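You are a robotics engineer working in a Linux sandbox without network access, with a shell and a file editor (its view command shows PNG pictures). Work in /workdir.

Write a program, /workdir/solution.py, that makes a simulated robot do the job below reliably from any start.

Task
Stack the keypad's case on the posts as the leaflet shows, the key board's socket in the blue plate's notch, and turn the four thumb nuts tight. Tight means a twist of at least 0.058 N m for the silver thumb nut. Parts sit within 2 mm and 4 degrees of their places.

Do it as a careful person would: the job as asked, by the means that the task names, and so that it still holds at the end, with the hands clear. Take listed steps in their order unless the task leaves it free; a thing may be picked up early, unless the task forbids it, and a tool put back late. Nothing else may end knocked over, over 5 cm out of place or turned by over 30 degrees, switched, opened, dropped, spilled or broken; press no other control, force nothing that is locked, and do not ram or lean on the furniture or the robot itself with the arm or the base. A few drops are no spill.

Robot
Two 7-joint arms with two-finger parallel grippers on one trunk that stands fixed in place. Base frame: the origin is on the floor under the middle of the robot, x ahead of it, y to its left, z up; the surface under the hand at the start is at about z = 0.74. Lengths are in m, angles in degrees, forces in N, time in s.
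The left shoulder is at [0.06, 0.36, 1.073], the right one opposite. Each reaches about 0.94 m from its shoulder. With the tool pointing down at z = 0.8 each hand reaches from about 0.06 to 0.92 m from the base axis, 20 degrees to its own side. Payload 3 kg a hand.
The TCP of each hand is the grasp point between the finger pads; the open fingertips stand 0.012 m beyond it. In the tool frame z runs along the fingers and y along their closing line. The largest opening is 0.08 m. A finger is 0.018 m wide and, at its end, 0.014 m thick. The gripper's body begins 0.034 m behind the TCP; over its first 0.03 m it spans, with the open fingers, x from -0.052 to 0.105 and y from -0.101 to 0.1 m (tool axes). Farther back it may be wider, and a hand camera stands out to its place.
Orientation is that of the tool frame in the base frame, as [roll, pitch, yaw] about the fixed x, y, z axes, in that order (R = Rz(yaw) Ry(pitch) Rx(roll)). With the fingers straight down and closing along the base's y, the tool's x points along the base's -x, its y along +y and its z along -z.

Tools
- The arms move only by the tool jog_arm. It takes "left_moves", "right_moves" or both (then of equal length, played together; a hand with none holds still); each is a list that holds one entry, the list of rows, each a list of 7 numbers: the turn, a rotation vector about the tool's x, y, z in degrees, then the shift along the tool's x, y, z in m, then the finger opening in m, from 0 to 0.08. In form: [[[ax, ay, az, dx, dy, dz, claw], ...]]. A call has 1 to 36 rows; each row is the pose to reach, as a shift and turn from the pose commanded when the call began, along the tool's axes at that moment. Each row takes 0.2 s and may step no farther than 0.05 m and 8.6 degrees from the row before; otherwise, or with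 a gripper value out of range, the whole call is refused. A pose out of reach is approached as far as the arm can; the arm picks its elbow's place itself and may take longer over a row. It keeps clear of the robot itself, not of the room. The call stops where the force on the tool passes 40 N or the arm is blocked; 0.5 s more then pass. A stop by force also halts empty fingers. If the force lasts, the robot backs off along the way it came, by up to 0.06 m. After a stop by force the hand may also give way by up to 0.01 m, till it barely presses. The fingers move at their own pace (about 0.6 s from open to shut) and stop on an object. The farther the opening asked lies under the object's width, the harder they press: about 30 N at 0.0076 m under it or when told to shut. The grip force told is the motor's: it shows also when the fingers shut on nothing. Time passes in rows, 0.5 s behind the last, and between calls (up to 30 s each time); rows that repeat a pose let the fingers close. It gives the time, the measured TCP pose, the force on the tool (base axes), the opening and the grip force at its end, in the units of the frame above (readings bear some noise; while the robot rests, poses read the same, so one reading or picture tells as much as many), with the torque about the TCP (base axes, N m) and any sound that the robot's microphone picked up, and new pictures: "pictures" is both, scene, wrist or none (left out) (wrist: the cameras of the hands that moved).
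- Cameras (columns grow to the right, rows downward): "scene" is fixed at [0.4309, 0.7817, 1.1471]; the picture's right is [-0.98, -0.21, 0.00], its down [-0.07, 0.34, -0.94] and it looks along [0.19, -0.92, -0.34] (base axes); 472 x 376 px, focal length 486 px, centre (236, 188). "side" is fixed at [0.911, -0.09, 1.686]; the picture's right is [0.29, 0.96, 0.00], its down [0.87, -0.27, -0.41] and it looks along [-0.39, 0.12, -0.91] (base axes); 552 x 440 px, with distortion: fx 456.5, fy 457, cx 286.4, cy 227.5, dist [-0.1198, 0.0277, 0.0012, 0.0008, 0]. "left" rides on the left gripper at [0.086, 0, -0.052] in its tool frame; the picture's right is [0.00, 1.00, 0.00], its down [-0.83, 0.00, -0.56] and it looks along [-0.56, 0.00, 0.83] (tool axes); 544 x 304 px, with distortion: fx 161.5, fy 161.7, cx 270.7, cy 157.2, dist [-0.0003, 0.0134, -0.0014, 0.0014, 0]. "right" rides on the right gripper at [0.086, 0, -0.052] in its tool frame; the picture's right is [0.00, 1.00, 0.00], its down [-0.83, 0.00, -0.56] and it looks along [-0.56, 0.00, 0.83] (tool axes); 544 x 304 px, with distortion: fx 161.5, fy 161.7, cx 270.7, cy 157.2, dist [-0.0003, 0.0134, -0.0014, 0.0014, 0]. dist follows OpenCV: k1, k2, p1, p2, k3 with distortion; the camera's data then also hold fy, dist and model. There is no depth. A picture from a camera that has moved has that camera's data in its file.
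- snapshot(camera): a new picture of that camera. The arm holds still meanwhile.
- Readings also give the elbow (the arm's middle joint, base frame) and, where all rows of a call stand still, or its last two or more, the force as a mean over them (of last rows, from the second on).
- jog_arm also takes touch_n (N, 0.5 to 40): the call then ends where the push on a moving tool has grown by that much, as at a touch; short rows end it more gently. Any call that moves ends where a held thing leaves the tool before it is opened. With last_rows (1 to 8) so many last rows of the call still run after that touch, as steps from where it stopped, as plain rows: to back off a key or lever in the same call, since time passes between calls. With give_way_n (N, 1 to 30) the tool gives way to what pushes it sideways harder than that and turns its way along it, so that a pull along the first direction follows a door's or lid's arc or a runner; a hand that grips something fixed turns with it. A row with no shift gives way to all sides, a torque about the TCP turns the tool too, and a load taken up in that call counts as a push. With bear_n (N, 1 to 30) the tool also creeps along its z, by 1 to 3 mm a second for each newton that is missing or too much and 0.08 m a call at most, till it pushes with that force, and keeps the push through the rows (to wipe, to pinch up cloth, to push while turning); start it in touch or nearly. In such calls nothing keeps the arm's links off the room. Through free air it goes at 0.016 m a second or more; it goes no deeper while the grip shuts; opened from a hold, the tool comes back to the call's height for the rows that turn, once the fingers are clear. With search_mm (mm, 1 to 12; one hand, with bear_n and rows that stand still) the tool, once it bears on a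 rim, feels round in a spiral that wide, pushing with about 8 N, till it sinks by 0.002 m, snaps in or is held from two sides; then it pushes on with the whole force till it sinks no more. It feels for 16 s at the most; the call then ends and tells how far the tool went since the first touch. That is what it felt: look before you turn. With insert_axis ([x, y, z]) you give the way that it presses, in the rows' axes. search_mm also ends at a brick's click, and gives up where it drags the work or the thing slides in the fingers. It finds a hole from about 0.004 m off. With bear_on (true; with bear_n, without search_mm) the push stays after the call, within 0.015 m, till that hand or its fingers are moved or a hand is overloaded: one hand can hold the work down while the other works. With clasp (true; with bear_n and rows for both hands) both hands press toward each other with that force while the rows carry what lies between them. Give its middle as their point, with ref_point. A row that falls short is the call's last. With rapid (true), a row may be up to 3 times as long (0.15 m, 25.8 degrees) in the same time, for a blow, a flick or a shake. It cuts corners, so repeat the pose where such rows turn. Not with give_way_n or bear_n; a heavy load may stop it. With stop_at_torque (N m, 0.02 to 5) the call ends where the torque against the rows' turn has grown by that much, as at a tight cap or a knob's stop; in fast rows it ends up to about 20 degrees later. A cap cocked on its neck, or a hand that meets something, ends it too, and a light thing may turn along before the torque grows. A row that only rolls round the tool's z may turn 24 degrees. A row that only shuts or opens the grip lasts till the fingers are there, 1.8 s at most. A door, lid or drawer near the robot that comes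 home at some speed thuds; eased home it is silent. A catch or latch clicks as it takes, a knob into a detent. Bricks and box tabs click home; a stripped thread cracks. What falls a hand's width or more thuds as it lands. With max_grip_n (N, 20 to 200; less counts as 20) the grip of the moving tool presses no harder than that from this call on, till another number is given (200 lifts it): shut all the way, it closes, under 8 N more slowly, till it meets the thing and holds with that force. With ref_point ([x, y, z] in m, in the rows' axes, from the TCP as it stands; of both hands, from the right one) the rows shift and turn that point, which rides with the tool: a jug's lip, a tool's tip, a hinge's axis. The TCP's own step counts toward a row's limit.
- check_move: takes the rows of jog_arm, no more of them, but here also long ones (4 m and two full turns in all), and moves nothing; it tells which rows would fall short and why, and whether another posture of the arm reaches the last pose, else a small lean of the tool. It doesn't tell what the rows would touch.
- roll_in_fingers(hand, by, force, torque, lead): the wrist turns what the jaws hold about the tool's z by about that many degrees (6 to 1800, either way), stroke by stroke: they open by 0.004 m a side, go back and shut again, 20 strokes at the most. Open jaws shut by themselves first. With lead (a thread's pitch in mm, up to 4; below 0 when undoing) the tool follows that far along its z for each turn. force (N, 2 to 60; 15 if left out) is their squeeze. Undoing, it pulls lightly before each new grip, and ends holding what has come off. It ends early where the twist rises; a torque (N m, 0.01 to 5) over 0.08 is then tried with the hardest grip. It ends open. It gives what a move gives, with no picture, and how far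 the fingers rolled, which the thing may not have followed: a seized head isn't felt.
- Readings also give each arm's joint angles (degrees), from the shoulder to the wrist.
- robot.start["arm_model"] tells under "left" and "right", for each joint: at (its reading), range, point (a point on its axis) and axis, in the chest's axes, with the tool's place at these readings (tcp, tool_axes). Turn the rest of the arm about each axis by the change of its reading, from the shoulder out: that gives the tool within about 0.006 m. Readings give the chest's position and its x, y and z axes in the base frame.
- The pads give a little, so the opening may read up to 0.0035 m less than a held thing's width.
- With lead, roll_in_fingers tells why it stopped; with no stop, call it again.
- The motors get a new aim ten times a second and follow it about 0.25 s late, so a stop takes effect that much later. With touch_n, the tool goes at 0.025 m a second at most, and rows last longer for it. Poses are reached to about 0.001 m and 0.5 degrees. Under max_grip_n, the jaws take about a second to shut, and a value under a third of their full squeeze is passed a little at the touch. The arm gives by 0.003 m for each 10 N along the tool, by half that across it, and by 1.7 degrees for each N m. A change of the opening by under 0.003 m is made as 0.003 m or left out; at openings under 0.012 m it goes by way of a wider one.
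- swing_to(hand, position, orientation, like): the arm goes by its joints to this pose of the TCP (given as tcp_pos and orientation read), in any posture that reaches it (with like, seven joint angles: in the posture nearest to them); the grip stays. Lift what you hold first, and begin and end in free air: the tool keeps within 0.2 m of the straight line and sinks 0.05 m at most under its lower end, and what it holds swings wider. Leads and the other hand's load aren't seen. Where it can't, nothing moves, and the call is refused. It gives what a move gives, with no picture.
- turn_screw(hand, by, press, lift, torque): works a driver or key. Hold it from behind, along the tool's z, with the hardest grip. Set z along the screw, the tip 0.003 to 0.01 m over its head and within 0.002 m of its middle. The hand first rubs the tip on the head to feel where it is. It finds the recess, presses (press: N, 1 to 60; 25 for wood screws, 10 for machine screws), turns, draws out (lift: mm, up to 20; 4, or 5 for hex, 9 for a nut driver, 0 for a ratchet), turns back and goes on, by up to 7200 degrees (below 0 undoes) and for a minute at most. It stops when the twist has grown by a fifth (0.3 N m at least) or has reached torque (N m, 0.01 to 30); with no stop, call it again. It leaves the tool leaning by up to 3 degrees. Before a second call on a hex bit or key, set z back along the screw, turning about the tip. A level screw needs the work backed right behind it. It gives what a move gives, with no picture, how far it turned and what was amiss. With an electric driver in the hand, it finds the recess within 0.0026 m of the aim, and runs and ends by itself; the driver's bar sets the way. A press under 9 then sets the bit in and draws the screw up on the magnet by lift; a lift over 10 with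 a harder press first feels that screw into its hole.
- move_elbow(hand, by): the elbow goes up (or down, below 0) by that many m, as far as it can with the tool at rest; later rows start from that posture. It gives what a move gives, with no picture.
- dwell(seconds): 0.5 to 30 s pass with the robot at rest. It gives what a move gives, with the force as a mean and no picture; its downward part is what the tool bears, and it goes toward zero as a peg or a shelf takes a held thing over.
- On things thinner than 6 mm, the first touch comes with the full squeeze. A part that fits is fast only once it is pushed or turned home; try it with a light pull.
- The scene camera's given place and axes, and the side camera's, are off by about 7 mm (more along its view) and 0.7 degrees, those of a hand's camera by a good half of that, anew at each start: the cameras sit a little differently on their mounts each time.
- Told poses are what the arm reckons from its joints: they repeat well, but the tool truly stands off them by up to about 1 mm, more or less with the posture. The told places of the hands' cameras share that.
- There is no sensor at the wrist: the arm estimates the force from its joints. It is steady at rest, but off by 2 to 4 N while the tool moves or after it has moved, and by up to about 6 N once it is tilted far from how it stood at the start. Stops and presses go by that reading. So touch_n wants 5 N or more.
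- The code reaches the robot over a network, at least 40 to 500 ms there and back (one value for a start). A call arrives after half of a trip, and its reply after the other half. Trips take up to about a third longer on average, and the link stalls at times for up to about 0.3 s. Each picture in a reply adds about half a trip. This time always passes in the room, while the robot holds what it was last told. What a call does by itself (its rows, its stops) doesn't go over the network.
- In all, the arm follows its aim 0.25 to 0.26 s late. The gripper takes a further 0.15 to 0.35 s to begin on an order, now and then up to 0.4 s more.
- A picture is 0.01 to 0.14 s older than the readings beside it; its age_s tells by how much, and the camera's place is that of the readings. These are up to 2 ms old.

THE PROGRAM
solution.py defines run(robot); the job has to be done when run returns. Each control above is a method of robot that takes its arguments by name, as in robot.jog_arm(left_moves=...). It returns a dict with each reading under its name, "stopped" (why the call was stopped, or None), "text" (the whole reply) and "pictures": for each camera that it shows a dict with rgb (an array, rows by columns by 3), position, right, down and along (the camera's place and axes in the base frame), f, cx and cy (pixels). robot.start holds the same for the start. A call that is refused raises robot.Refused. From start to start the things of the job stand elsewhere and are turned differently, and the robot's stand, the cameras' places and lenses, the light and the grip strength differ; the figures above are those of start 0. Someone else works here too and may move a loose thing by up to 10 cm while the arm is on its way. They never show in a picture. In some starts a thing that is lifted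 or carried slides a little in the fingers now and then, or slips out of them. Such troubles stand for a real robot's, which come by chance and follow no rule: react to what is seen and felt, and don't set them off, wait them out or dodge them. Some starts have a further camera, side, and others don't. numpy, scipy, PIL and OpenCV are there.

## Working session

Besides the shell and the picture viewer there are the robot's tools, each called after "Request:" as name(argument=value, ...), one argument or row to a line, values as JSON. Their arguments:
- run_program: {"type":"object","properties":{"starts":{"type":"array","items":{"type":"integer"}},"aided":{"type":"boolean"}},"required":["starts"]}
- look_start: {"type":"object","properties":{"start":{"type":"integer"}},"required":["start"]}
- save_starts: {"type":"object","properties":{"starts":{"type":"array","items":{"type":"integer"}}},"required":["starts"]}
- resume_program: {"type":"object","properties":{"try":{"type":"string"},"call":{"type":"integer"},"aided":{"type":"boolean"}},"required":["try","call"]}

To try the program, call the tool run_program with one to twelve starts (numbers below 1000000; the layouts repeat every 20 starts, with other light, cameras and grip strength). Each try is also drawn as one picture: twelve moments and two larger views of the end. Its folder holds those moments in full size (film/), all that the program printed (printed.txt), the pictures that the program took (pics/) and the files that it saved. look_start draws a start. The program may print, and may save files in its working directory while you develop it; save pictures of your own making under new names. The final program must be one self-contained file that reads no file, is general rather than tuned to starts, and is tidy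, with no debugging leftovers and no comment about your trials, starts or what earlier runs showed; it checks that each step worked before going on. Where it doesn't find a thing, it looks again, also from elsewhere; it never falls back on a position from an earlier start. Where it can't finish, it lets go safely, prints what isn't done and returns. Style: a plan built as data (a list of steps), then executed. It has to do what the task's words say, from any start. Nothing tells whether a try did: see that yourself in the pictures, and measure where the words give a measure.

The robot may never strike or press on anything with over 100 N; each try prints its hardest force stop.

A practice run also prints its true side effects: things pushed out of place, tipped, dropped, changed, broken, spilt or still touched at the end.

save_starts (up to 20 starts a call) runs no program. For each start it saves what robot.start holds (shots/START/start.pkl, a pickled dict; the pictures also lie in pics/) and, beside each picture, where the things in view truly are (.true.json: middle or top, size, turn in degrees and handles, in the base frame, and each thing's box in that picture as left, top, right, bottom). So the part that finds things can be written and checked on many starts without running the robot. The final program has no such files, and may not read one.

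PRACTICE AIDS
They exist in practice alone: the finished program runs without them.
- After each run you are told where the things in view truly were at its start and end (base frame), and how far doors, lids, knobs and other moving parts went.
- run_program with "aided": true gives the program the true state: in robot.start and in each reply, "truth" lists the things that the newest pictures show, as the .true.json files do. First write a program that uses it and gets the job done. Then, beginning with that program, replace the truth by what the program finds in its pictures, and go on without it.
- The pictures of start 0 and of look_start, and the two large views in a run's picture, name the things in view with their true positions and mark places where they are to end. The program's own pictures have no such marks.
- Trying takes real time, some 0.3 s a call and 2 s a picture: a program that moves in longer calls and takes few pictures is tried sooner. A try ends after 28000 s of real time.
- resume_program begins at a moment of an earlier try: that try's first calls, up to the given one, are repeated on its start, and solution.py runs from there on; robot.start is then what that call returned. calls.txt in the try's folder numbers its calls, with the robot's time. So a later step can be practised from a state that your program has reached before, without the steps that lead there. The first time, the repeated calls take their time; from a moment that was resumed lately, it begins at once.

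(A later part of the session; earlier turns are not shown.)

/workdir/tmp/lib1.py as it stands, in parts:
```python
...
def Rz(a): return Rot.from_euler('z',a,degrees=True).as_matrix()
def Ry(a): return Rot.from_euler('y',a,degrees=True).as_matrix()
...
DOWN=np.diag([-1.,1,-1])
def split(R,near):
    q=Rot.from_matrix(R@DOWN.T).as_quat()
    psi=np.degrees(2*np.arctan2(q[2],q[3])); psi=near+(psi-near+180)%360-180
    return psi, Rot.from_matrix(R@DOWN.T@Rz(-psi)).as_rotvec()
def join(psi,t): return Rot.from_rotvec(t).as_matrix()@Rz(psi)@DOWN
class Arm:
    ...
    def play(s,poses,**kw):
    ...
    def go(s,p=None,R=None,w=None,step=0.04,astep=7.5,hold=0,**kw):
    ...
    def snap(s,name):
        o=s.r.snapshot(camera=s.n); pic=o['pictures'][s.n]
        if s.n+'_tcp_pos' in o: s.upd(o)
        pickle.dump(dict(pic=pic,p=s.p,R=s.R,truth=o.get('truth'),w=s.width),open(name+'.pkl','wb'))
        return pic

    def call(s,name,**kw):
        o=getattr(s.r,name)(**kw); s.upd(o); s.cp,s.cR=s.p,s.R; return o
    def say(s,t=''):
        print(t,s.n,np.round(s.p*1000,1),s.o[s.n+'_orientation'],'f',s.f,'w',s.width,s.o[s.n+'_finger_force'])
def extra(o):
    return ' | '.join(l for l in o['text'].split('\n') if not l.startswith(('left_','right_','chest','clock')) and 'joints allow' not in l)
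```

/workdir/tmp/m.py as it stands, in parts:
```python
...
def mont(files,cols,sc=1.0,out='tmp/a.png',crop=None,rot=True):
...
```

Request:
run_program(
  starts=[13,6],
  aided=true,
)

```text
start 13: the program ran to its end; ended at 190 s after 135 calls; force stops 0; side effects: none; picture: runs/006_start13/film.png
truly, at the start (base frame, m): purple case plate middle [0.618, 0.181, 0.758], turned -90.0 degrees; blue case plate middle [0.702, -0.281, 0.758], turned -90.0 degrees; white key board middle [0.702, 0.039, 0.768], turned -90.0 degrees; teal case plate middle [0.534, -0.281, 0.758], turned -90.0 degrees; green case plate middle [0.702, 0.181, 0.758], turned -90.0 degrees; yellow case plate middle [0.702, -0.139, 0.758], turned -90.0 degrees; orange case plate middle [0.534, 0.181, 0.758], turned -90.0 degrees; red case plate middle [0.618, -0.281, 0.758], turned -90.0 degrees; grey foam pad middle [0.534, 0.054, 0.758], turned -90.0 degrees; silver thumb nut middle [0.576, 0.049, 0.756], turned 82.0 degrees; silver thumb nut middle [0.52, -0.006, 0.756], turned 41.0 degrees; silver thumb nut middle [0.626, -0.161, 0.756], turned -115.0 degrees; silver thumb nut middle [0.566, -0.129, 0.756], turned 94.0 degrees; brass bottom plate middle [0.618, -0.05, 0.767], turned -90.0 degrees; black kit board middle [0.618, -0.05, 0.749], turned -90.0 degrees; leaflet middle [0.875, 0.0, 0.873], turned -96.0 degrees
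truly, at the end (base frame, m): purple case plate middle [0.618, -0.051, 0.758], turned -90.0 degrees; blue case plate middle [0.619, -0.05, 0.761], turned -90.0 degrees; white key board middle [0.618, -0.051, 0.773], turned -90.0 degrees; teal case plate middle [0.618, -0.051, 0.766], turned -90.0 degrees; green case plate middle [0.619, -0.051, 0.769], turned -90.0 degrees; yellow case plate middle [0.618, -0.05, 0.772], turned -90.0 degrees; orange case plate middle [0.618, -0.05, 0.775], turned -90.0 degrees; red case plate middle [0.618, -0.05, 0.778], turned -90.0 degrees; silver thumb nut middle [0.577, 0.049, 0.756], turned 82.0 degrees; silver thumb nut middle [0.52, -0.006, 0.756], turned 41.0 degrees; silver thumb nut middle [0.626, -0.161, 0.756], turned -115.0 degrees; silver thumb nut middle [0.566, -0.129, 0.756], turned 94.0 degrees; brass bottom plate middle [0.618, -0.05, 0.767], turned -90.0 degrees; black kit board middle [0.618, -0.05, 0.749], turned -90.0 degrees; leaflet middle [0.877, 0.0, 0.873], turned -96.0 degrees; second keyboard half middle [0.698, 0.587, 0.761], turned -90.0 degrees
purple down left [618.6 181.4 765.7] [-179.9, -0.2, 90.0] f [ 2.1 -1.1  1. ] w 0.0661 0.1
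purple lowered left [618.4 -50.1 768.5] [179.9, 0.2, 90.1] f [ 0.2 -0.9 -0.4] w 0.0528 40.1

[('purple case plate', [0.618, -0.05, 0.758], -90.0, 0, [0.756, 0.759])]
foam down left [534.1  53.6 767.7] [-180.0, -0.3, 90.0] f [ 0.4 -0.6  1.1] w 0.0386 0.1
foam lowered left [617.8 -49.8 772.3] [179.9, 0.2, 90.0] f [0.4 0.6 1.1] w 0.0238 4.5

[('grey foam pad', [0.618, -0.05, 0.758], -90.0, 0, [0.756, 0.759])]
blue down right [ 702.2 -296.5  766. ] [180.0, 0.0, -89.9] f [ 2.  -0.1  0.2] w 0.0661 0.1
blue lowered right [618.5 -65.5 771.6] [180.0, 0.0, -89.9] f [-0.4 -1.2  2.4] w 0.0528 40.2

[('blue case plate', [0.618, -0.05, 0.761], -90.0, 0, [0.759, 0.762])]
key down left [701.8  39.7 766. ] [180.0, 0.1, 89.9] f [-0.2  1.2  1.7] w 0.0658 0.1
key lowered left [617.6 -49.7 774.1] [180.0, 0.1, 89.9] f [0.2 0.  2.3] w 0.0528 40.7

[('white key board', [0.618, -0.051, 0.773], -90.0, 0, [0.76, 0.786])]
teal down right [ 534.  -280.7  766.2] [180.0, -0.1, -90.3] f [1.4 0.  0.2] w 0.0658 0.0
teal lowered right [618.2 -50.7 776. ] [-179.9, 0.1, -89.9] f [ 1.8 -0.2 -0.2] w 0.0528 40.5

[('teal case plate', [0.618, -0.051, 0.766], -90.0, 0, [0.764, 0.767])]
green down left [701.9 181.  766.3] [-179.9, -0.2, 89.8] f [-0.4  1.9  0.5] w 0.0658 0.1
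green lowered left [618.7 -51.  779.5] [-179.9, 0.0, 89.9] f [ 0.9 -0.5 -0.1] w 0.0528 40.1

[('green case plate', [0.619, -0.051, 0.769], -90.0, 0, [0.767, 0.77])]
yellow down right [ 702.3 -139.2  765.9] [-180.0, -0.1, -90.0] f [ 1.1 -0.8  0.6] w 0.0658 0.3
yellow lowered right [618.5 -49.9 781.5] [179.9, -0.1, -90.0] f [-0.7 -1.2  2.1] w 0.0528 39.8

[('yellow case plate', [0.618, -0.05, 0.772], -90.0, 0, [0.77, 0.773])]
orange down left [533.4 180.9 766.3] [179.9, 0.1, 89.9] f [0.6 1.1 1.3] w 0.0658 0.1
orange lowered left [618.4 -50.  784.8] [179.9, -0.1, 90.3] f [0.4 0.2 3. ] w 0.0528 40.3

[('orange case plate', [0.618, -0.05, 0.775], -90.0, 0, [0.773, 0.776])]
red down right [ 617.9 -281.2  766.1] [179.9, -0.1, -90.0] f [0.5 0.2 0.2] w 0.0658 0.0
red lowered right [618.2 -50.1 788.2] [-179.7, 0.0, -90.0] f [-0.6  0.9  0.4] w 0.0528 40.0

[('red case plate', [0.618, -0.05, 0.778], -90.0, 0, [0.776, 0.779])]
NUTS from here

start 6: the program ran to its end; ended at 185 s after 135 calls; force stops 0; side effects: none; picture: runs/006_start6/film.png
truly, at the start (base frame, m): purple case plate middle [0.568, 0.231, 0.758], turned -90.0 degrees; blue case plate middle [0.652, -0.231, 0.758], turned -90.0 degrees; white key board middle [0.652, 0.089, 0.768], turned -90.0 degrees; teal case plate middle [0.484, -0.231, 0.758], turned -90.0 degrees; green case plate middle [0.652, 0.231, 0.758], turned -90.0 degrees; yellow case plate middle [0.652, -0.089, 0.758], turned -90.0 degrees; orange case plate middle [0.484, 0.231, 0.758], turned -90.0 degrees; red case plate middle [0.568, -0.231, 0.758], turned -90.0 degrees; grey foam pad middle [0.484, 0.104, 0.758], turned -90.0 degrees; silver thumb nut middle [0.512, -0.046, 0.756], turned 77.0 degrees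; silver thumb nut middle [0.545, 0.089, 0.756], turned 13.0 degrees; silver thumb nut middle [0.546, -0.133, 0.756], turned -85.0 degrees; silver thumb nut middle [0.553, -0.098, 0.756], turned 18.0 degrees; brass bottom plate middle [0.568, 0.0, 0.767], turned -90.0 degrees; black kit board middle [0.568, 0.0, 0.749], turned -90.0 degrees; leaflet middle [0.823, -0.057, 0.873], turned -96.0 degrees
truly, at the end (base frame, m): purple case plate middle [0.568, 0.0, 0.758], turned -90.0 degrees; blue case plate middle [0.568, 0.0, 0.761], turned -90.0 degrees; white key board middle [0.568, 0.0, 0.773], turned -90.0 degrees; teal case plate middle [0.568, 0.0, 0.766], turned -90.0 degrees; green case plate middle [0.568, 0.0, 0.769], turned -90.0 degrees; yellow case plate middle [0.568, 0.0, 0.772], turned -90.0 degrees; orange case plate middle [0.568, 0.0, 0.775], turned -90.0 degrees; red case plate middle [0.568, 0.0, 0.778], turned -90.0 degrees; silver thumb nut middle [0.512, -0.046, 0.756], turned 77.0 degrees; silver thumb nut middle [0.545, 0.089, 0.756], turned 13.0 degrees; silver thumb nut middle [0.546, -0.133, 0.756], turned -85.0 degrees; silver thumb nut middle [0.553, -0.098, 0.756], turned 18.0 degrees; brass bottom plate middle [0.568, 0.0, 0.767], turned -90.0 degrees; black kit board middle [0.568, 0.0, 0.749], turned -90.0 degrees; leaflet middle [0.828, -0.057, 0.873], turned -95.0 degrees; main keyboard half middle [0.648, 0.797, 0.761], turned -90.0 degrees
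purple down left [567.9 230.9 765.9] [179.8, 0.0, 90.0] f [-0.1 -0.5  1.3] w 0.0659 0.1
purple lowered left [568.3  -0.  768.9] [-180.0, 0.1, 90.0] f [ 1.  -0.7  1.9] w 0.053 21.7

[('purple case plate', [0.568, 0.0, 0.758], -90.0, 0, [0.756, 0.759])]
foam down left [483.9 104.1 766.8] [-179.9, 0.1, 90.0] f [ 0.4 -1.   1. ] w 0.0394 0.0
foam lowered left [567.8   0.1 771.6] [180.0, 0.1, 90.0] f [ 0.8 -1.2  2. ] w 0.0242 4.4

[('grey foam pad', [0.568, 0.0, 0.758], -90.0, 0, [0.756, 0.759])]
blue down right [ 651.3 -246.9  765.7] [-179.8, 0.0, -90.0] f [-2.6  0.1  3.4] w 0.0659 0.1
blue lowered right [567.8 -16.  771.7] [180.0, 0.1, -90.0] f [-0.2  0.   2.6] w 0.0534 21.3

[('blue case plate', [0.568, 0.0, 0.761], -90.0, 0, [0.759, 0.762])]
key down left [651.5  89.  765.5] [-180.0, -0.2, 89.9] f [0.1 0.2 0.7] w 0.0663 0.0
key lowered left [568.1  -0.2 774.5] [180.0, 0.0, 90.0] f [ 0.6 -0.1  2.5] w 0.053 21.7

[('white key board', [0.568, 0.0, 0.773], -90.0, 0, [0.76, 0.786])]
teal down right [ 484.3 -230.9  766. ] [179.8, 0.0, -90.0] f [-0.1  0.5  0.2] w 0.0663 0.1
teal lowered right [567.6   0.  776. ] [-179.9, -0.1, -90.1] f [0.5 1.2 1.3] w 0.053 21.4

[('teal case plate', [0.568, 0.0, 0.766], -90.0, 0, [0.764, 0.767])]
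green down left [651.8 230.8 766.1] [180.0, 0.0, 90.0] f [-0.7 -0.5  0.6] w 0.0663 0.1
green lowered left [568.4   0.1 778.9] [180.0, 0.0, 90.0] f [0.5 0.3 0.5] w 0.0534 21.7

[('green case plate', [0.569, 0.0, 0.769], -90.0, 0, [0.767, 0.77])]
yellow down right [651.6 -88.6 766.4] [-179.9, -0.1, -90.1] f [-0.4 -0.2  0.4] w 0.0659 0.2
yellow lowered right [567.7  -0.2 782.2] [179.8, 0.1, -89.6] f [-1.3  1.6  1.3] w 0.053 21.7

[('yellow case plate', [0.568, -0.001, 0.772], -90.0, 0, [0.77, 0.773])]
orange down left [483.8 230.8 766.2] [-180.0, 0.0, 90.0] f [0.1 1.  0.3] w 0.0663 0.2
orange lowered left [568.3   0.1 784.8] [-180.0, 0.0, 90.1] f [ 0.  -0.7  3. ] w 0.053 21.5

[('orange case plate', [0.568, 0.0, 0.775], -90.0, 0, [0.773, 0.776])]
red down right [ 568.1 -231.   766.5] [-180.0, 0.1, -89.8] f [-0.8  1.   0.2] w 0.0659 0.1
red lowered right [568.   -0.2 788.3] [180.0, 0.1, -89.8] f [0.9 1.2 0.3] w 0.053 21.8

[('red case plate', [0.568, 0.0, 0.778], -90.0, 0, [0.776, 0.779])]
NUTS from here
```

```bash
cd /workdir; cat tmp/lib1.py > solution.py; cat >> solution.py <<'E'
def run(robot):
    A={'l':Arm(robot,'left'),'r':Arm(robot,'right')}
    b=np.array([0.618,-0.05,0])
    a=A['r']; R=Rz(0)@DOWN
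    nuts=[[0.626,-0.161],[0.566,-0.129],[0.52,-0.006],[0.577,0.049]]
    posts=[[0.02,-0.049],[-0.02,-0.049],[-0.02,0.049],[0.02,0.049]]
    for i,(n,p) in enumerate(zip(nuts,posts)):
        R=Rz(90)@DOWN
        a.go([*n,0.83],R,w=0.03)
        a.go([*n,0.785],R); a.snap(f'n{i}_pre')
        a.go([*n,0.767],R,step=0.01); a.go(w=0.008,hold=5); a.say('grip'); dz=a.p[2]-0.75
        a.go([*n,0.825],R); a.snap(f'n{i}_held')
        P=b+[*p,0]
        a.go(P+[0,0,0.825],R); a.go(P+[0,0,0.789+dz],R,step=0.01); a.say('over'); a.snap(f'n{i}_over')
        o=a.go(P+[0,0,0.778+dz],R,step=0.002,touch_n=6); a.say('touch'); print('bottom at',a.p[2]-dz,extra(o)); a.snap(f'n{i}_on')
        if i==1:
            a.go(w=0.026,hold=3); a.snap(f'n{i}_rel')
        for k in range(3):
            kw=[dict(by=1800,torque=0.07,lead=0.7),dict(by=1800,torque=0.075,lead=0.7,force=20),dict(by=720,torque=0.1,lead=0.7),dict(by=1800,torque=0.075,lead=0.5,force=30)][i]
            o=a.call('roll_in_fingers',hand='right',**kw); a.say('rolled'); print(o['clock'],kw,o['stopped'],'|',extra(o),o['right_torque'],a.q[6])
            T=robot.snapshot(camera='side')['truth']
            print([(t['centre'],t.get('yaw'),t.get('tilt'),t['foot_top_z']) for t in T if 'nut' in t['name'] and np.linalg.norm(np.array(t['centre'][:2])-P[:2])<0.01])
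            if o['stopped']: break
        a.snap(f'n{i}_end')
        a.go(P+[0,0,0.83],w=0.03)
E
```

```text
(no output)
```

Request:
resume_program(
  try="runs/006_start13",
  call=135,
  aided=true,
)

```text
start 13: the program ran to its end; ended at 645 s after 73 calls; force stops 0; side effects: none; picture: runs/007_start13/film.png
truly, at the start (base frame, m): purple case plate middle [0.618, 0.181, 0.758], turned -90.0 degrees; blue case plate middle [0.702, -0.281, 0.758], turned -90.0 degrees; white key board middle [0.702, 0.039, 0.768], turned -90.0 degrees; teal case plate middle [0.534, -0.281, 0.758], turned -90.0 degrees; green case plate middle [0.702, 0.181, 0.758], turned -90.0 degrees; yellow case plate middle [0.702, -0.139, 0.758], turned -90.0 degrees; orange case plate middle [0.534, 0.181, 0.758], turned -90.0 degrees; red case plate middle [0.618, -0.281, 0.758], turned -90.0 degrees; grey foam pad middle [0.534, 0.054, 0.758], turned -90.0 degrees; silver thumb nut middle [0.576, 0.049, 0.756], turned 82.0 degrees; silver thumb nut middle [0.52, -0.006, 0.756], turned 41.0 degrees; silver thumb nut middle [0.626, -0.161, 0.756], turned -115.0 degrees; silver thumb nut middle [0.566, -0.129, 0.756], turned 94.0 degrees; brass bottom plate middle [0.618, -0.05, 0.767], turned -90.0 degrees; black kit board middle [0.618, -0.05, 0.749], turned -90.0 degrees; leaflet middle [0.875, 0.0, 0.873], turned -96.0 degrees
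truly, at the end (base frame, m): purple case plate middle [0.627, -0.034, 0.761], turned -81.0 degrees; blue case plate middle [0.627, -0.033, 0.764], turned -81.0 degrees; white key board middle [0.626, -0.034, 0.777], turned -81.0 degrees; teal case plate middle [0.627, -0.034, 0.769], turned -81.0 degrees; green case plate middle [0.627, -0.034, 0.772], turned -81.0 degrees; yellow case plate middle [0.627, -0.034, 0.775], turned -81.0 degrees; orange case plate middle [0.627, -0.034, 0.778], turned -81.0 degrees; red case plate middle [0.627, -0.034, 0.781], turned -80.0 degrees; grey foam pad middle [0.628, -0.034, 0.761], turned -80.0 degrees; silver thumb nut middle [0.617, 0.0, 0.79], turned -156.0 degrees; silver thumb nut middle [0.599, 0.011, 0.792], turned -137.0 degrees; silver thumb nut middle [0.654, -0.079, 0.788], turned -127.0 degrees; silver thumb nut middle [0.615, -0.086, 0.789], turned -38.0 degrees; brass bottom plate middle [0.626, -0.034, 0.771], turned -81.0 degrees; black kit board middle [0.618, -0.049, 0.749], turned -90.0 degrees; leaflet middle [0.877, 0.0, 0.873], turned -96.0 degrees
ow 6 (right hand): the force on the tool changed by as much as 
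touch right [597.8 -98.8 798.9] [-180.0, 0.3, -89.9] f [ 1.4 -1.3  0.6] w 0.0154 29.4
bottom at 0.7821 stopped in row 6 (right hand): the force on the tool changed by as much as was asked; the commanded pose now lies on the row's line, as far along as the tool got
rolled right [ 598.2 -100.4  797.4] [-179.8, 0.5, 69.6] f [-0.7 -0.3 -1.3] w 0.0255 0.0
471.8 {'by': 1800, 'torque': 0.075, 'lead': 0.7, 'force': 20} None | fingers rolled: 1100.0 | strokes: 7 [-0.17, -0.11, -0.07] 118.6
[([0.598, -0.099, 0.787], 65.0, 0, [0.78, 0.793])]
rolled right [ 596.1 -115.5  800.2] [-179.6, 1.4, 64.9] f [0.5 0.6 0.3] w 0.0009 0.1
545.3 {'by': 1800, 'torque': 0.075, 'lead': 0.7, 'force': 20} the grip shut on nothing | fingers rolled: 540.0 | strokes: 4 | stopped: the grip shut on nothing [-0.21, 0.14, -0.16] 116.5
[([0.598, -0.098, 0.786], -41.0, 0, [0.779, 0.792])]
grip right [519.6  -5.8 766.7] [-180.0, 0.1, -89.9] f [-0.7  0.9  1.2] w 0.0151 29.2
over right [598.1  -1.1 805.6] [-180.0, 0.1, -89.9] f [-0.1 -0.4  1.4] w 0.0151 29.0
STOP stopped in row 5 (right hand): the force on the tool changed by as much as 
touch right [598.1  -1.4 801.8] [-180.0, 0.1, -89.9] f [-0.4 -0.5  0.6] w 0.0151 29.1
bottom at 0.7850999999999999 stopped in row 5 (right hand): the force on the tool changed by as much as was asked; the commanded pose now lies on the row's line, as far along as the tool got
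rolled right [597.1  -0.6 798.2] [-179.8, -0.5, -90.5] f [-0.1 -0.8 -1.3] w 0.0 28.0
608.7 {'by': 720, 'torque': 0.1, 'lead': 0.7} the grip shut on nothing | fingers rolled: 540.0 | strokes: 4 | stopped: the grip shut on nothing [-0.06, 0.02, -0.21] -48.3
[]
grip right [577.4  49.3 767.3] [-179.9, 0.0, -90.1] f [-0.8 -0.5  0.5] w 0.0151 28.6
over right [638.1  -1.3 806.6] [179.9, 0.0, -89.9] f [ 1.2 -2.   2.1] w 0.0151 29.1
STOP stopped in row 3 (right hand): the force on the tool changed by as much as 
touch right [638.2  -1.2 806.4] [179.8, 0.0, -89.9] f [ 1.1 -1.4  1.2] w 0.0151 28.5
bottom at 0.7891 stopped in row 3 (right hand): the force on the tool changed by as much as was asked; the commanded pose now lies on the row's line, as far along as the tool got
rolled right [637.6  -1.8 812.5] [179.6, 0.0, -90.1] f [-0.3 -0.5 -0.6] w 0.0 23.3
643.5 {'by': 1800, 'torque': 0.075, 'lead': 0.5, 'force': 30} the grip shut on nothing | fingers rolled: 180.0 | strokes: 2 | stopped: the grip shut on nothing [0.06, -0.17, -0.31] -50.4
[]
```

```bash
cd /workdir; head -14 runs/007_start13/printed.txt | cut -c1-330; python3 -c "
import sys; sys.path.insert(0,'tmp')
from m import *
mont([f'runs/007_start13/n{i}_{k}.pkl' for i in range(3) for k in ('pre','over','on','end')],4,2.6,crop=(182,130,362,280))
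"
```

```text
grip right [ 626.1 -161.1  766.9] [-179.9, 0.1, -90.0] f [-0.3  0.   1.5] w 0.0151 32.2
over right [638.2 -98.8 806.2] [179.9, 0.0, -90.0] f [ 1.  -1.3 -0.4] w 0.0151 31.5
STOP stopped in row 6 (right hand): the force on the tool changed by as much as 
touch right [638.6 -98.1 799.2] [179.8, -0.1, -90.0] f [2.2 0.3 0.3] w 0.0151 31.3
bottom at 0.7823 stopped in row 6 (right hand): the force on the tool changed by as much as was asked; the commanded pose now lies on the row's line, as far along as the tool got
rolled right [ 637.8 -100.6  798. ] [179.7, -0.1, 69.2] f [-0.3 -0.4  1.2] w 0.0252 0.1
271.5 {'by': 1800, 'torque': 0.07, 'lead': 0.7} None | fingers rolled: 1100.0 | strokes: 7 [-0.18, -0.01, -0.16] 119.0
[([0.638, -0.1, 0.787], -125.0, 0, [0.78, 0.793])]
rolled right [637.6 -99.8 798.4] [179.4, 0.6, 78.3] f [ 1.4 -0.2  0.2] w 0.0249 0.1
337.8 {'by': 1800, 'torque': 0.07, 'lead': 0.7} None | fingers rolled: 890.0 | strokes: 6 [-0.08, 0.13, -0.12] 113.9
[([0.638, -0.1, 0.785], 64.0, 0, [0.779, 0.792])]
rolled right [637.8 -99.8 798.3] [-179.6, 0.1, -117.3] f [ 1.6 -1.6  0. ] w 0.0249 0.1
384.9 {'by': 1800, 'torque': 0.07, 'lead': 0.7} the twist at the wrist rose to the torque asked for | fingers rolled: 186.0 | strokes: 6 | stopped: the twist at the wrist rose to the torque asked for [0.06, 0.09, -0.18] -31.9
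[([0.638, -0.1, 0.785], -132.0, 0, [0.778, 0.791])]
```

View /workdir/tmp/a.png

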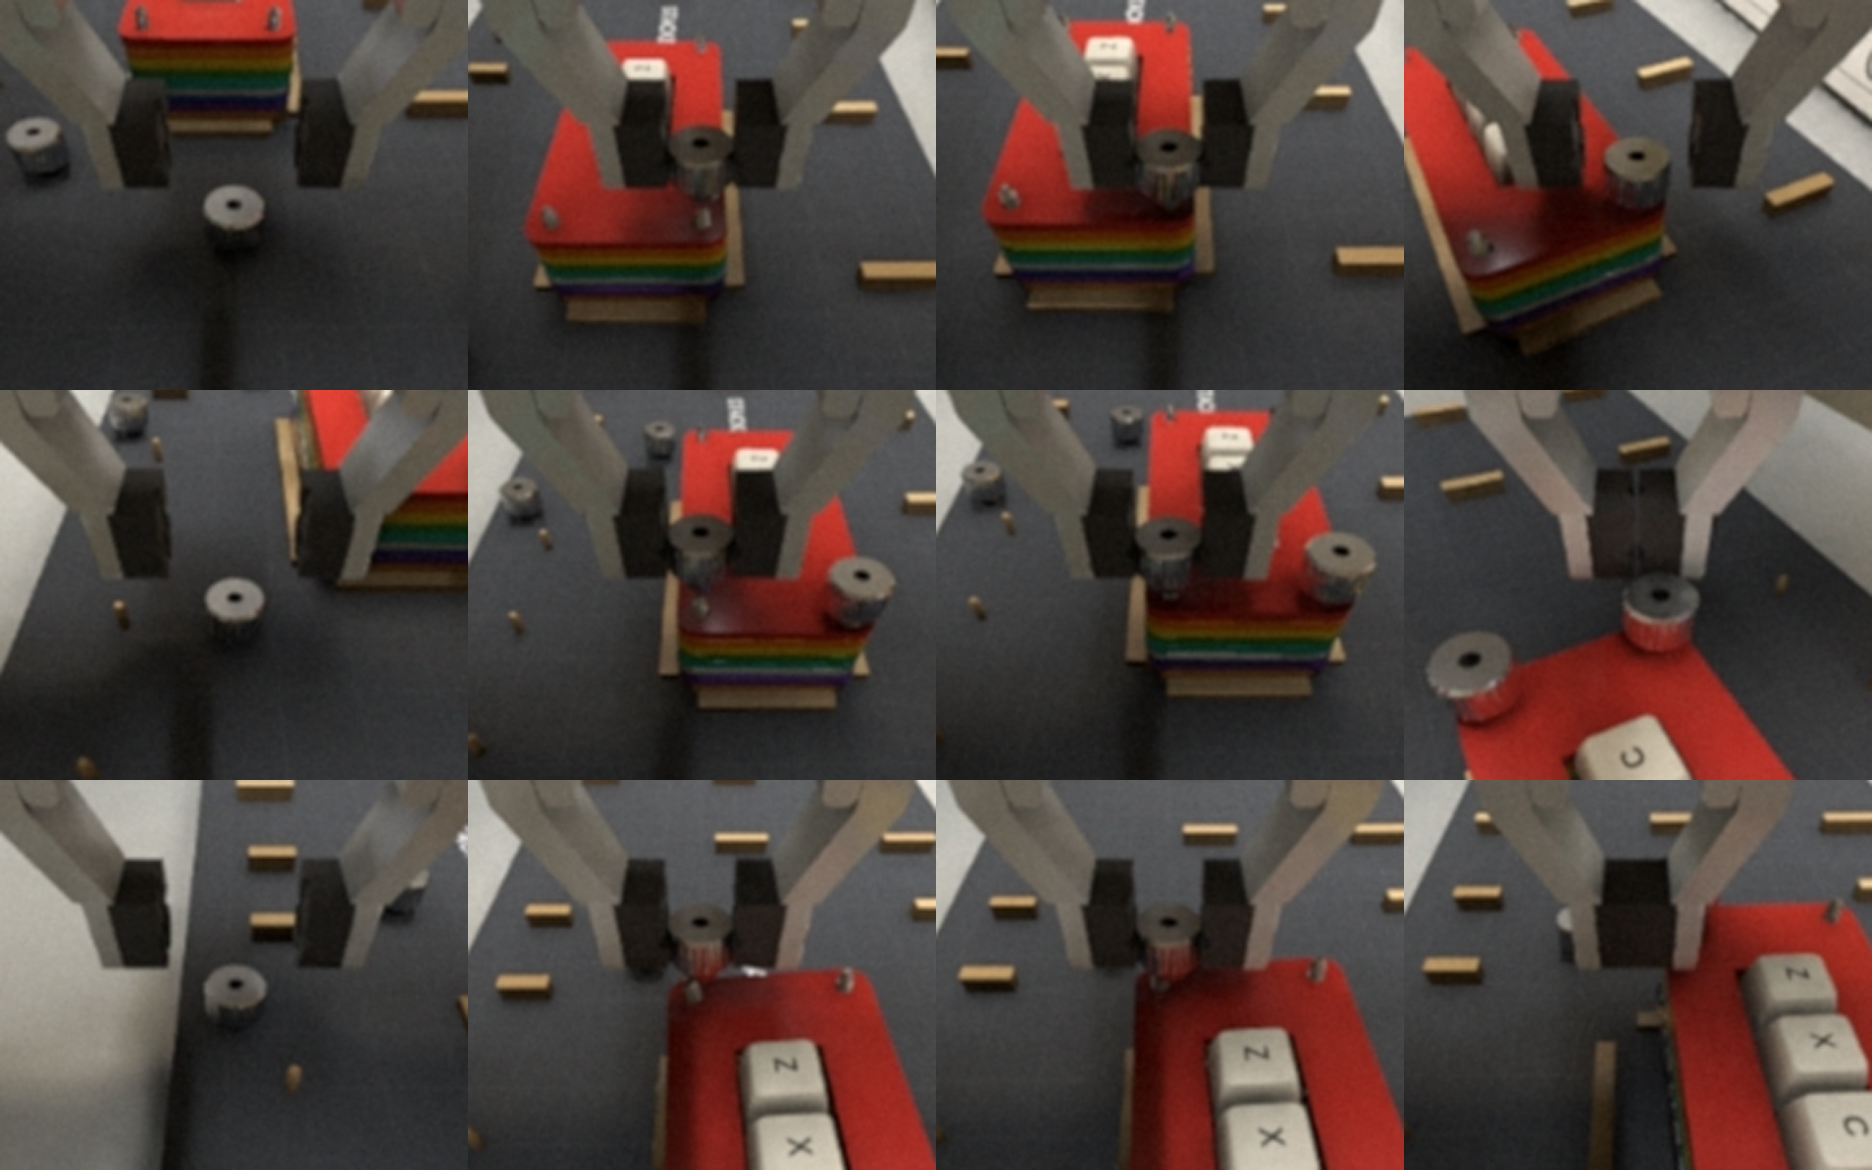

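```bash
cd /workdir; cat tmp/lib1.py > solution.py; cat >> solution.py <<'E'
def run(robot):
    A={'l':Arm(robot,'left'),'r':Arm(robot,'right')}
    b=np.array([0.618,-0.05,0])
    a=A['r']; R=Rz(90)@DOWN
    def nutat(P):
        T=robot.snapshot(camera='right')['truth']
        return [(t['centre'],t.get('yaw'),t.get('tilt'),t['foot_top_z']) for t in T if ('nut' in t['name'] and np.linalg.norm(np.array(t['centre'][:2])-P[:2])<0.01) or 'brass' in t['name']]
    a.go([0.618,-0.05,0.83],R,w=0.0)
    for name,P,z in (('key',b,0.786),('board',b+[0.06,-0.04,0],0.75)):
        a.go(P+[0,0,0.83],R); a.go(P+[0,0,z+0.018],R); o=a.go(P+[0,0,z+0.004],R,step=0.002,touch_n=8); a.say(name); print(extra(o))
        a.go(P+[0,0,0.83],R)
    nuts=[[0.626,-0.161],[0.566,-0.129],[0.52,-0.006],[0.577,0.049]]
    posts=[[0.02,-0.049],[-0.02,-0.049],[-0.02,0.049],[0.02,0.049]]
    for i,(n,p) in enumerate(zip(nuts[:3],posts)):
        R=Rz(90)@DOWN
        a.go([*n,0.83],R,w=0.03)
        a.go([*n,0.785],R)
        a.go([*n,0.771],R,step=0.01); a.go(w=0.008,hold=5); a.say('grip'); dz=a.p[2]-0.75
        a.go([*n,0.825],R)
        P=b+[*p,0]
        a.go(P+[0,0,0.825],R); a.go(P+[0,0,0.789+dz],R,step=0.01)
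        o=a.go(P+[0,0,0.778+dz],R,step=0.002,touch_n=6); a.say('touch'); print('bottom at',a.p[2]-dz)
        if i!=1:
          for k in range(4):
            kw=[dict(by=1800,torque=0.075,lead=0.7),0,dict(by=1800,torque=0.12,lead=0.7,force=8)][i]
            o=a.call('roll_in_fingers',hand='right',**kw); a.say('rolled'); print(o['clock'],kw,extra(o),o['right_torque'],a.q[6]); print(nutat(P))
            if o['stopped']: break
        else:
          z=a.p[2]; P0=a.p.copy()
          for k in range(16):
            a.go(w=0.026,hold=2); Z=max(0.7995,z-k*0.00035); P0[2]=Z
            a.play([(P0,Rz(150)@DOWN)]*0+[(a.cp,join(split(a.cR,60)[0]+(150-split(a.cR,60)[0])*j/9,np.zeros(3))) for j in range(1,10)])
            a.go(P0,Rz(150)@DOWN); a.go(w=0.0135,hold=3); t0=a.o['right_torque'][2]
            o=a.play([(a.cp,a.cR@Rz(20*j)) for j in range(1,10)],stop_at_torque=0.04)
            print(k,o['clock'],np.round(a.p*1000,1),a.f,a.o['right_finger_force'],round(split(a.R,60)[0],1),t0,o['right_torque'][2],extra(o)[:120], nutat(P)[0])
            if o['stopped']: break
          for k in range(14):
            o=a.play([(a.cp,a.cR@Rz(6))]*3)
            print('  more',round(split(a.R,60)[0],1),o['right_torque'][2],extra(o)[:120], nutat(P))
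          a.go(w=0.026,hold=2)
        a.go(P+[0,0,0.83],w=0.03)
E
```

```text
(no output)
```

Request:
resume_program(
  try="runs/006_start13",
  call=135,
  aided=true,
)

```text
start 13: the program ran to its end; ended at 620 s after 83 calls; force stops 0; side effects: none; picture: runs/008_start13/film.png
truly, at the start (base frame, m): purple case plate middle [0.618, 0.181, 0.758], turned -90.0 degrees; blue case plate middle [0.702, -0.281, 0.758], turned -90.0 degrees; white key board middle [0.702, 0.039, 0.768], turned -90.0 degrees; teal case plate middle [0.534, -0.281, 0.758], turned -90.0 degrees; green case plate middle [0.702, 0.181, 0.758], turned -90.0 degrees; yellow case plate middle [0.702, -0.139, 0.758], turned -90.0 degrees; orange case plate middle [0.534, 0.181, 0.758], turned -90.0 degrees; red case plate middle [0.618, -0.281, 0.758], turned -90.0 degrees; grey foam pad middle [0.534, 0.054, 0.758], turned -90.0 degrees; silver thumb nut middle [0.576, 0.049, 0.756], turned 82.0 degrees; silver thumb nut middle [0.52, -0.006, 0.756], turned 41.0 degrees; silver thumb nut middle [0.626, -0.161, 0.756], turned -115.0 degrees; silver thumb nut middle [0.566, -0.129, 0.756], turned 94.0 degrees; brass bottom plate middle [0.618, -0.05, 0.767], turned -90.0 degrees; black kit board middle [0.618, -0.05, 0.749], turned -90.0 degrees; leaflet middle [0.875, 0.0, 0.873], turned -96.0 degrees
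truly, at the end (base frame, m): purple case plate middle [0.618, -0.051, 0.758], turned -90.0 degrees; blue case plate middle [0.619, -0.05, 0.76], turned -91.0 degrees; white key board middle [0.618, -0.051, 0.772], turned -91.0 degrees; teal case plate middle [0.619, -0.05, 0.765], turned -91.0 degrees; green case plate middle [0.619, -0.05, 0.768], turned -91.0 degrees; yellow case plate middle [0.618, -0.05, 0.771], turned -91.0 degrees; orange case plate middle [0.618, -0.05, 0.774], turned -91.0 degrees; red case plate middle [0.618, -0.05, 0.777], turned -91.0 degrees; silver thumb nut middle [0.577, 0.049, 0.756], turned 82.0 degrees; silver thumb nut middle [0.599, -0.001, 0.785], turned 41.0 degrees; silver thumb nut middle [0.638, -0.1, 0.785], turned -141.0 degrees; silver thumb nut middle [0.598, -0.099, 0.789], turned -1.0 degrees; brass bottom plate middle [0.618, -0.05, 0.767], turned -90.0 degrees; black kit board middle [0.618, -0.05, 0.749], turned -90.0 degrees; green plug middle [0.584, 0.535, 0.745], turned -90.0 degrees; green cable middle [0.488, 0.585, 0.743]
, -90.0, 0, [0.75, 0.785])]
  more 107.0 -0.13  [([0.598, -0.099, 0.789], 53.0, 0, [0.782, 0.795]), ([0.618, -0.05, 0.767], -90.0, 0, [0.75, 0.785])]
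  more 100.9 -0.22  [([0.598, -0.099, 0.789], 47.0, 0, [0.782, 0.795]), ([0.618, -0.05, 0.767], -90.0, 0, [0.75, 0.785])]
  more 95.0 0.04  [([0.598, -0.099, 0.789], 41.0, 0, [0.782, 0.795]), ([0.618, -0.05, 0.767], -90.0, 0, [0.75, 0.785])]
  more 89.2 -0.14  [([0.598, -0.099, 0.789], 35.0, 0, [0.782, 0.795]), ([0.618, -0.05, 0.767], -90.0, 0, [0.75, 0.785])]
  more 83.0 -0.25  [([0.598, -0.099, 0.789], 29.0, 0, [0.782, 0.795]), ([0.618, -0.05, 0.767], -90.0, 0, [0.75, 0.785])]
  more 76.7 -0.09  [([0.598, -0.099, 0.789], 23.0, 0, [0.782, 0.795]), ([0.618, -0.05, 0.767], -90.0, 0, [0.75, 0.785])]
  more 70.9 -0.22  [([0.598, -0.099, 0.789], 17.0, 0, [0.782, 0.795]), ([0.618, -0.05, 0.767], -90.0, 0, [0.75, 0.785])]
  more 65.1 -0.04  [([0.598, -0.099, 0.789], 11.0, 0, [0.782, 0.795]), ([0.618, -0.05, 0.767], -90.0, 0, [0.75, 0.785])]
  more 58.8 -0.11  [([0.598, -0.099, 0.789], 5.0, 0, [0.782, 0.795]), ([0.618, -0.05, 0.767], -90.0, 0, [0.75, 0.785])]
  more 53.0 0.01  [([0.598, -0.099, 0.789], -1.0, 0, [0.782, 0.795]), ([0.618, -0.05, 0.767], -90.0, 0, [0.75, 0.785])]
grip right [519.9  -5.8 771.4] [-180.0, 0.0, -90.0] f [ 1.4  0.9 -0.2] w 0.0148 27.5
STOP stopped in row 6 (right hand): the force on the tool changed by as much as 
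touch right [597.5  -1.1 803.6] [-180.0, 0.0, -90.0] f [-0.7 -0.3  0.6] w 0.0148 26.6
bottom at 0.7822
rolled right [597.7  -1.5 802.6] [-179.9, 0.5, 89.2] f [-1.3 -0.7 -0.1] w 0.0249 0.0
521.3 {'by': 1800, 'torque': 0.12, 'lead': 0.7, 'force': 8} fingers rolled: 1080.0 | strokes: 7 [-0.03, -0.28, -0.19] 112.8
[([0.597, -0.001, 0.787], 42.0, 0, [0.78, 0.793]), ([0.618, -0.05, 0.767], -90.0, 0, [0.75, 0.785])]
rolled right [597.7  -2.2 801.6] [-179.9, 0.9, 88.5] f [ 0.3  0.1 -0.8] w 0.0249 0.0
581.6 {'by': 1800, 'torque': 0.12, 'lead': 0.7, 'force': 8} fingers rolled: 900.0 | strokes: 6 [-0.22, 0.08, -0.1] 115.7
[([0.598, -0.002, 0.785], -135.0, 0, [0.779, 0.792]), ([0.618, -0.05, 0.767], -90.0, 0, [0.75, 0.785])]
rolled right [598.6  -1.8 801.1] [179.9, -1.4, -99.4] f [ 0.5 -0.5  0.5] w 0.0249 0.1
618.0 {'by': 1800, 'torque': 0.12, 'lead': 0.7, 'force': 8} fingers rolled: 209.0 | strokes: 4 | stopped: the twist at the wrist rose to the torque asked for [-0.23, -0.11, -0.33] -34.9
[([0.599, -0.001, 0.785], 41.0, 0, [0.778, 0.791]), ([0.618, -0.05, 0.767], -90.0, 0, [0.75, 0.785])]
```

```bash
cd /workdir; cut -c1-260 runs/008_start13/printed.txt | head -48
```

```text
STOP stopped in row 7 (right hand): the force on the tool changed by as much as 
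key right [617.8 -49.6 797.9] [-179.9, 0.0, -90.0] f [-0.3  0.9  0.8] w 0.0 31.8
stopped in row 7 (right hand): the force on the tool changed by as much as was asked; the commanded pose now lies on the row's line, as far along as the tool got
STOP stopped in row 3 (right hand): the force on the tool changed by as much as 
board right [678.2 -90.4 768.7] [179.7, -0.1, -90.0] f [ 1.   0.8 -0.5] w 0.0 31.6
stopped in row 3 (right hand): the force on the tool changed by as much as was asked; the commanded pose now lies on the row's line, as far along as the tool got
grip right [ 625.2 -160.5  770.5] [-179.8, 0.1, -90.0] f [ 1.3 -1.2 -0.3] w 0.0151 28.7
STOP stopped in row 6 (right hand): the force on the tool changed by as much as 
touch right [638.  -99.  802.8] [-180.0, 0.1, -90.1] f [0.6 0.5 2.3] w 0.0151 28.8
bottom at 0.7823
rolled right [ 637.4 -100.2  802.2] [-180.0, 0.4, 69.3] f [1.5 0.7 0.1] w 0.0249 0.1
280.1 {'by': 1800, 'torque': 0.075, 'lead': 0.7} fingers rolled: 1100.0 | strokes: 7 [-0.27, 0.11, -0.17] 118.3
[([0.637, -0.1, 0.787], -131.0, 0, [0.78, 0.793]), ([0.618, -0.05, 0.767], -90.0, 0, [0.75, 0.785])]
rolled right [ 638.  -100.8  801.1] [-179.7, 0.6, 78.6] f [2.4 0.4 0.4] w 0.0249 0.0
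347.5 {'by': 1800, 'torque': 0.075, 'lead': 0.7} fingers rolled: 890.0 | strokes: 6 [-0.08, 0.23, 0.0] 113.4
[([0.638, -0.1, 0.785], 62.0, 0, [0.779, 0.792]), ([0.618, -0.051, 0.767], -90.0, 0, [0.75, 0.785])]
rolled right [638.8 -99.8 801. ] [-179.8, -0.8, -129.5] f [ 1.1  0.1 -0.6] w 0.0249 0.1
402.7 {'by': 1800, 'torque': 0.075, 'lead': 0.7} fingers rolled: 183.0 | strokes: 7 | stopped: the twist at the wrist rose to the torque asked for [-0.15, 0.14, -0.16] -31.0
[([0.638, -0.1, 0.785], -142.0, 0, [0.778, 0.791]), ([0.618, -0.051, 0.767], -90.0, 0, [0.75, 0.785])]
grip right [ 565.6 -129.   770.9] [-179.9, -0.1, -90.0] f [ 1.4 -1.1 -0.2] w 0.0151 28.6
STOP stopped in row 5 (right hand): the force on the tool changed by as much as 
touch right [598.2 -99.2 803.3] [-179.9, -0.1, -90.0] f [0.2 0.8 0.2] w 0.0148 28.3
bottom at 0.7824
STOP stopped in row 2 (right hand): the torque grew by the amount asked; the com
0 424.2 [597.7 -99.5 803. ] [-1.3 -3.6  3. ] 17.9 136.7 -0.1 -0.03 stopped in row 2 (right hand): the torque grew by the amount asked; the commanded pose is now the measured one ([0.598, -0.099, 0.789], 82.0, 0, [0.782, 0.795])
  more 130.9 -0.14  [([0.598, -0.099, 0.789], 77.0, 0, [0.782, 0.795]), ([0.618, -0.05, 0.767], -90.0, 0, [0.75, 0.785])]
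  more 124.9 -0.04  [([0.598, -0.099, 0.789], 71.0, 0, [0.782, 0.795]), ([0.618, -0.05, 0.767], -90.0, 0, [0.75, 0.785])]
  more 119.1 -0.04  [([0.598, -0.099, 0.789], 65.0, 0, [0.782, 0.795]), ([0.618, -0.05, 0.767], -90.0, 0, [0.75, 0.785])]
  more 112.9 -0.04  [([0.598, -0.099, 0.789], 59.0, 0, [0.782, 0.795]), ([0.618, -0.05, 0.767], -90.0, 0, [0.75, 0.785])]
  more 107.0 -0.13  [([0.598, -0.099, 0.789], 53.0, 0, [0.782, 0.795]), ([0.618, -0.05, 0.767], -90.0, 0, [0.75, 0.785])]
  more 100.9 -0.22  [([0.598, -0.099, 0.789], 47.0, 0, [0.782, 0.795]), ([0.618, -0.05, 0.767], -90.0, 0, [0.75, 0.785])]
  more 95.0 0.04  [([0.598, -0.099, 0.789], 41.0, 0, [0.782, 0.795]), ([0.618, -0.05, 0.767], -90.0, 0, [0.75, 0.785])]
  more 89.2 -0.14  [([0.598, -0.099, 0.789], 35.0, 0, [0.782, 0.795]), ([0.618, -0.05, 0.767], -90.0, 0, [0.75, 0.785])]
  more 83.0 -0.25  [([0.598, -0.099, 0.789], 29.0, 0, [0.782, 0.795]), ([0.618, -0.05, 0.767], -90.0, 0, [0.75, 0.785])]
  more 76.7 -0.09  [([0.598, -0.099, 0.789], 23.0, 0, [0.782, 0.795]), ([0.618, -0.05, 0.767], -90.0, 0, [0.75, 0.785])]
  more 70.9 -0.22  [([0.598, -0.099, 0.789], 17.0, 0, [0.782, 0.795]), ([0.618, -0.05, 0.767], -90.0, 0, [0.75, 0.785])]
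  more 65.1 -0.04  [([0.598, -0.099, 0.789], 11.0, 0, [0.782, 0.795]), ([0.618, -0.05, 0.767], -90.0, 0, [0.75, 0.785])]
  more 58.8 -0.11  [([0.598, -0.099, 0.789], 5.0, 0, [0.782, 0.795]), ([0.618, -0.05, 0.767], -90.0, 0, [0.75, 0.785])]
  more 53.0 0.01  [([0.598, -0.099, 0.789], -1.0, 0, [0.782, 0.795]), ([0.618, -0.05, 0.767], -90.0, 0, [0.75, 0.785])]
grip right [519.9  -5.8 771.4] [-180.0, 0.0, -90.0] f [ 1.4  0.9 -0.2] w 0.0148 27.5
STOP stopped in row 6 (right hand): the force on the tool changed by as much as 
touch right [597.5  -1.1 803.6] [-180.0, 0.0, -90.0] f [-0.7 -0.3  0.6] w 0.0148 26.6
bottom at 0.7822
rolled right [597.7  -1.5 802.6] [-179.9, 0.5, 89.2] f [-1.3 -0.7 -0.1] w 0.0249 0.0
521.3 {'by': 1800, 'torque': 0.12, 'lead': 0.7, 'force': 8} fingers rolled: 1080.0 | strokes: 7 [-0.03, -0.28, -0.19] 112.8
[([0.597, -0.001, 0.787], 42.0, 0, [0.78, 0.793]), ([0.618, -0.05, 0.767], -90.0, 0, [0.75, 0.785])]
rolled right [597.7  -2.2 801.6] [-179.9, 0.9, 88.5] f [ 0.3  0.1 -0.8] w 0.0249 0.0
581.6 {'by': 1800, 'torque': 0.12, 'lead': 0.7, 'force': 8} fingers rolled: 900.0 | strokes: 6 [-0.22, 0.08, -0.1] 115.7
```

```bash
cd /workdir; for d in runs/*; do echo $d $(stat -c '%y' $d/solution.py | cut -c12-19) $(stat -c '%y' $d/film.png | cut -c12-19) $(tail -1 $d/calls.txt); done; stat -c '%y' solution.py; grep -n roll runs/008_start13/calls.txt
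cat tmp/lib1.py > solution.py; cat >> solution.py <<'E'
def run(robot):
    A={'l':Arm(robot,'left'),'r':Arm(robot,'right')}
    b=np.array([0.618,-0.05,0])
    a=A['r']; R=Rz(90)@DOWN; P=b+[0.02,-0.049,0]
    def nutat(P):
        T=robot.snapshot(camera='right')['truth']
        return [(t['centre'],t.get('yaw'),t.get('tilt'),t['foot_top_z']) for t in T if ('nut' in t['name'] and np.linalg.norm(np.array(t['centre'][:2])-P[:2])<0.01) or 'brass' in t['name']]
    print(nutat(P))
    for tq in (0.075,0.1,0.15,0.2,0.3,0.45):
        o=a.call('roll_in_fingers',hand='right',by=120,torque=tq,lead=0.7); a.say('rolled'); print(o['clock'],tq,extra(o),a.q[6]); print(nutat(P))
    a.go(P+[0,0,0.86],w=0.016)
    a.go([0.5,-0.5,0.86],DOWN)
    for th in (0,30,45,55,65,75,-15,-25,-35,-45):
        R=Rz(90)@Ry(th)@DOWN
        a.go([0.6,-0.5 if th>=0 else -0.5,0.84],R); a.go([0.6,-0.5,0.765 if abs(th)<31 and th>-20 else 0.80],R)
        o=a.go([0.6,-0.5,0.745],R,step=0.004,touch_n=8); print(th,'tcp above table',round((a.p[2]-0.74)*1000,1))
        if th in (55,-25): pickle.dump(robot.snapshot(camera='scene')['pictures']['scene']['rgb'],open(f'sc{th}.pkl','wb'))
        a.go([0.6,-0.5,0.84],R)
E
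```

```text
runs/002_start7 13:41:16 00:00:00 46 58.2 s snapshot
runs/003_start1 13:45:25 00:00:00 26 28.4 s jog_arm
runs/003_start12 13:45:25 00:00:00 21 32.0 s jog_arm
runs/003_start3 13:45:25 00:00:00 26 31.8 s jog_arm
runs/004_start1 13:47:05 00:00:00 35 59.7 s snapshot
runs/004_start5 13:47:06 00:00:00 43 74.9 s snapshot
runs/005_start7 13:50:06 00:00:00 162 236.0 s jog_arm
runs/006_start13 14:07:41 00:00:00 135 190.2 s jog_arm
runs/006_start6 14:07:41 00:00:00 135 185.4 s jog_arm
runs/007_start13 14:12:37 00:00:00 208 645.4 s jog_arm
runs/008_start13 14:38:33 00:00:00 218 619.6 s jog_arm
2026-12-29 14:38:16.377883446 +0000
153:153 280.1 s roll_in_fingers
155:155 347.5 s roll_in_fingers
157:157 402.7 s roll_in_fingers
212:212 521.3 s roll_in_fingers
214:214 581.6 s roll_in_fingers
216:216 618.0 s roll_in_fingers
```

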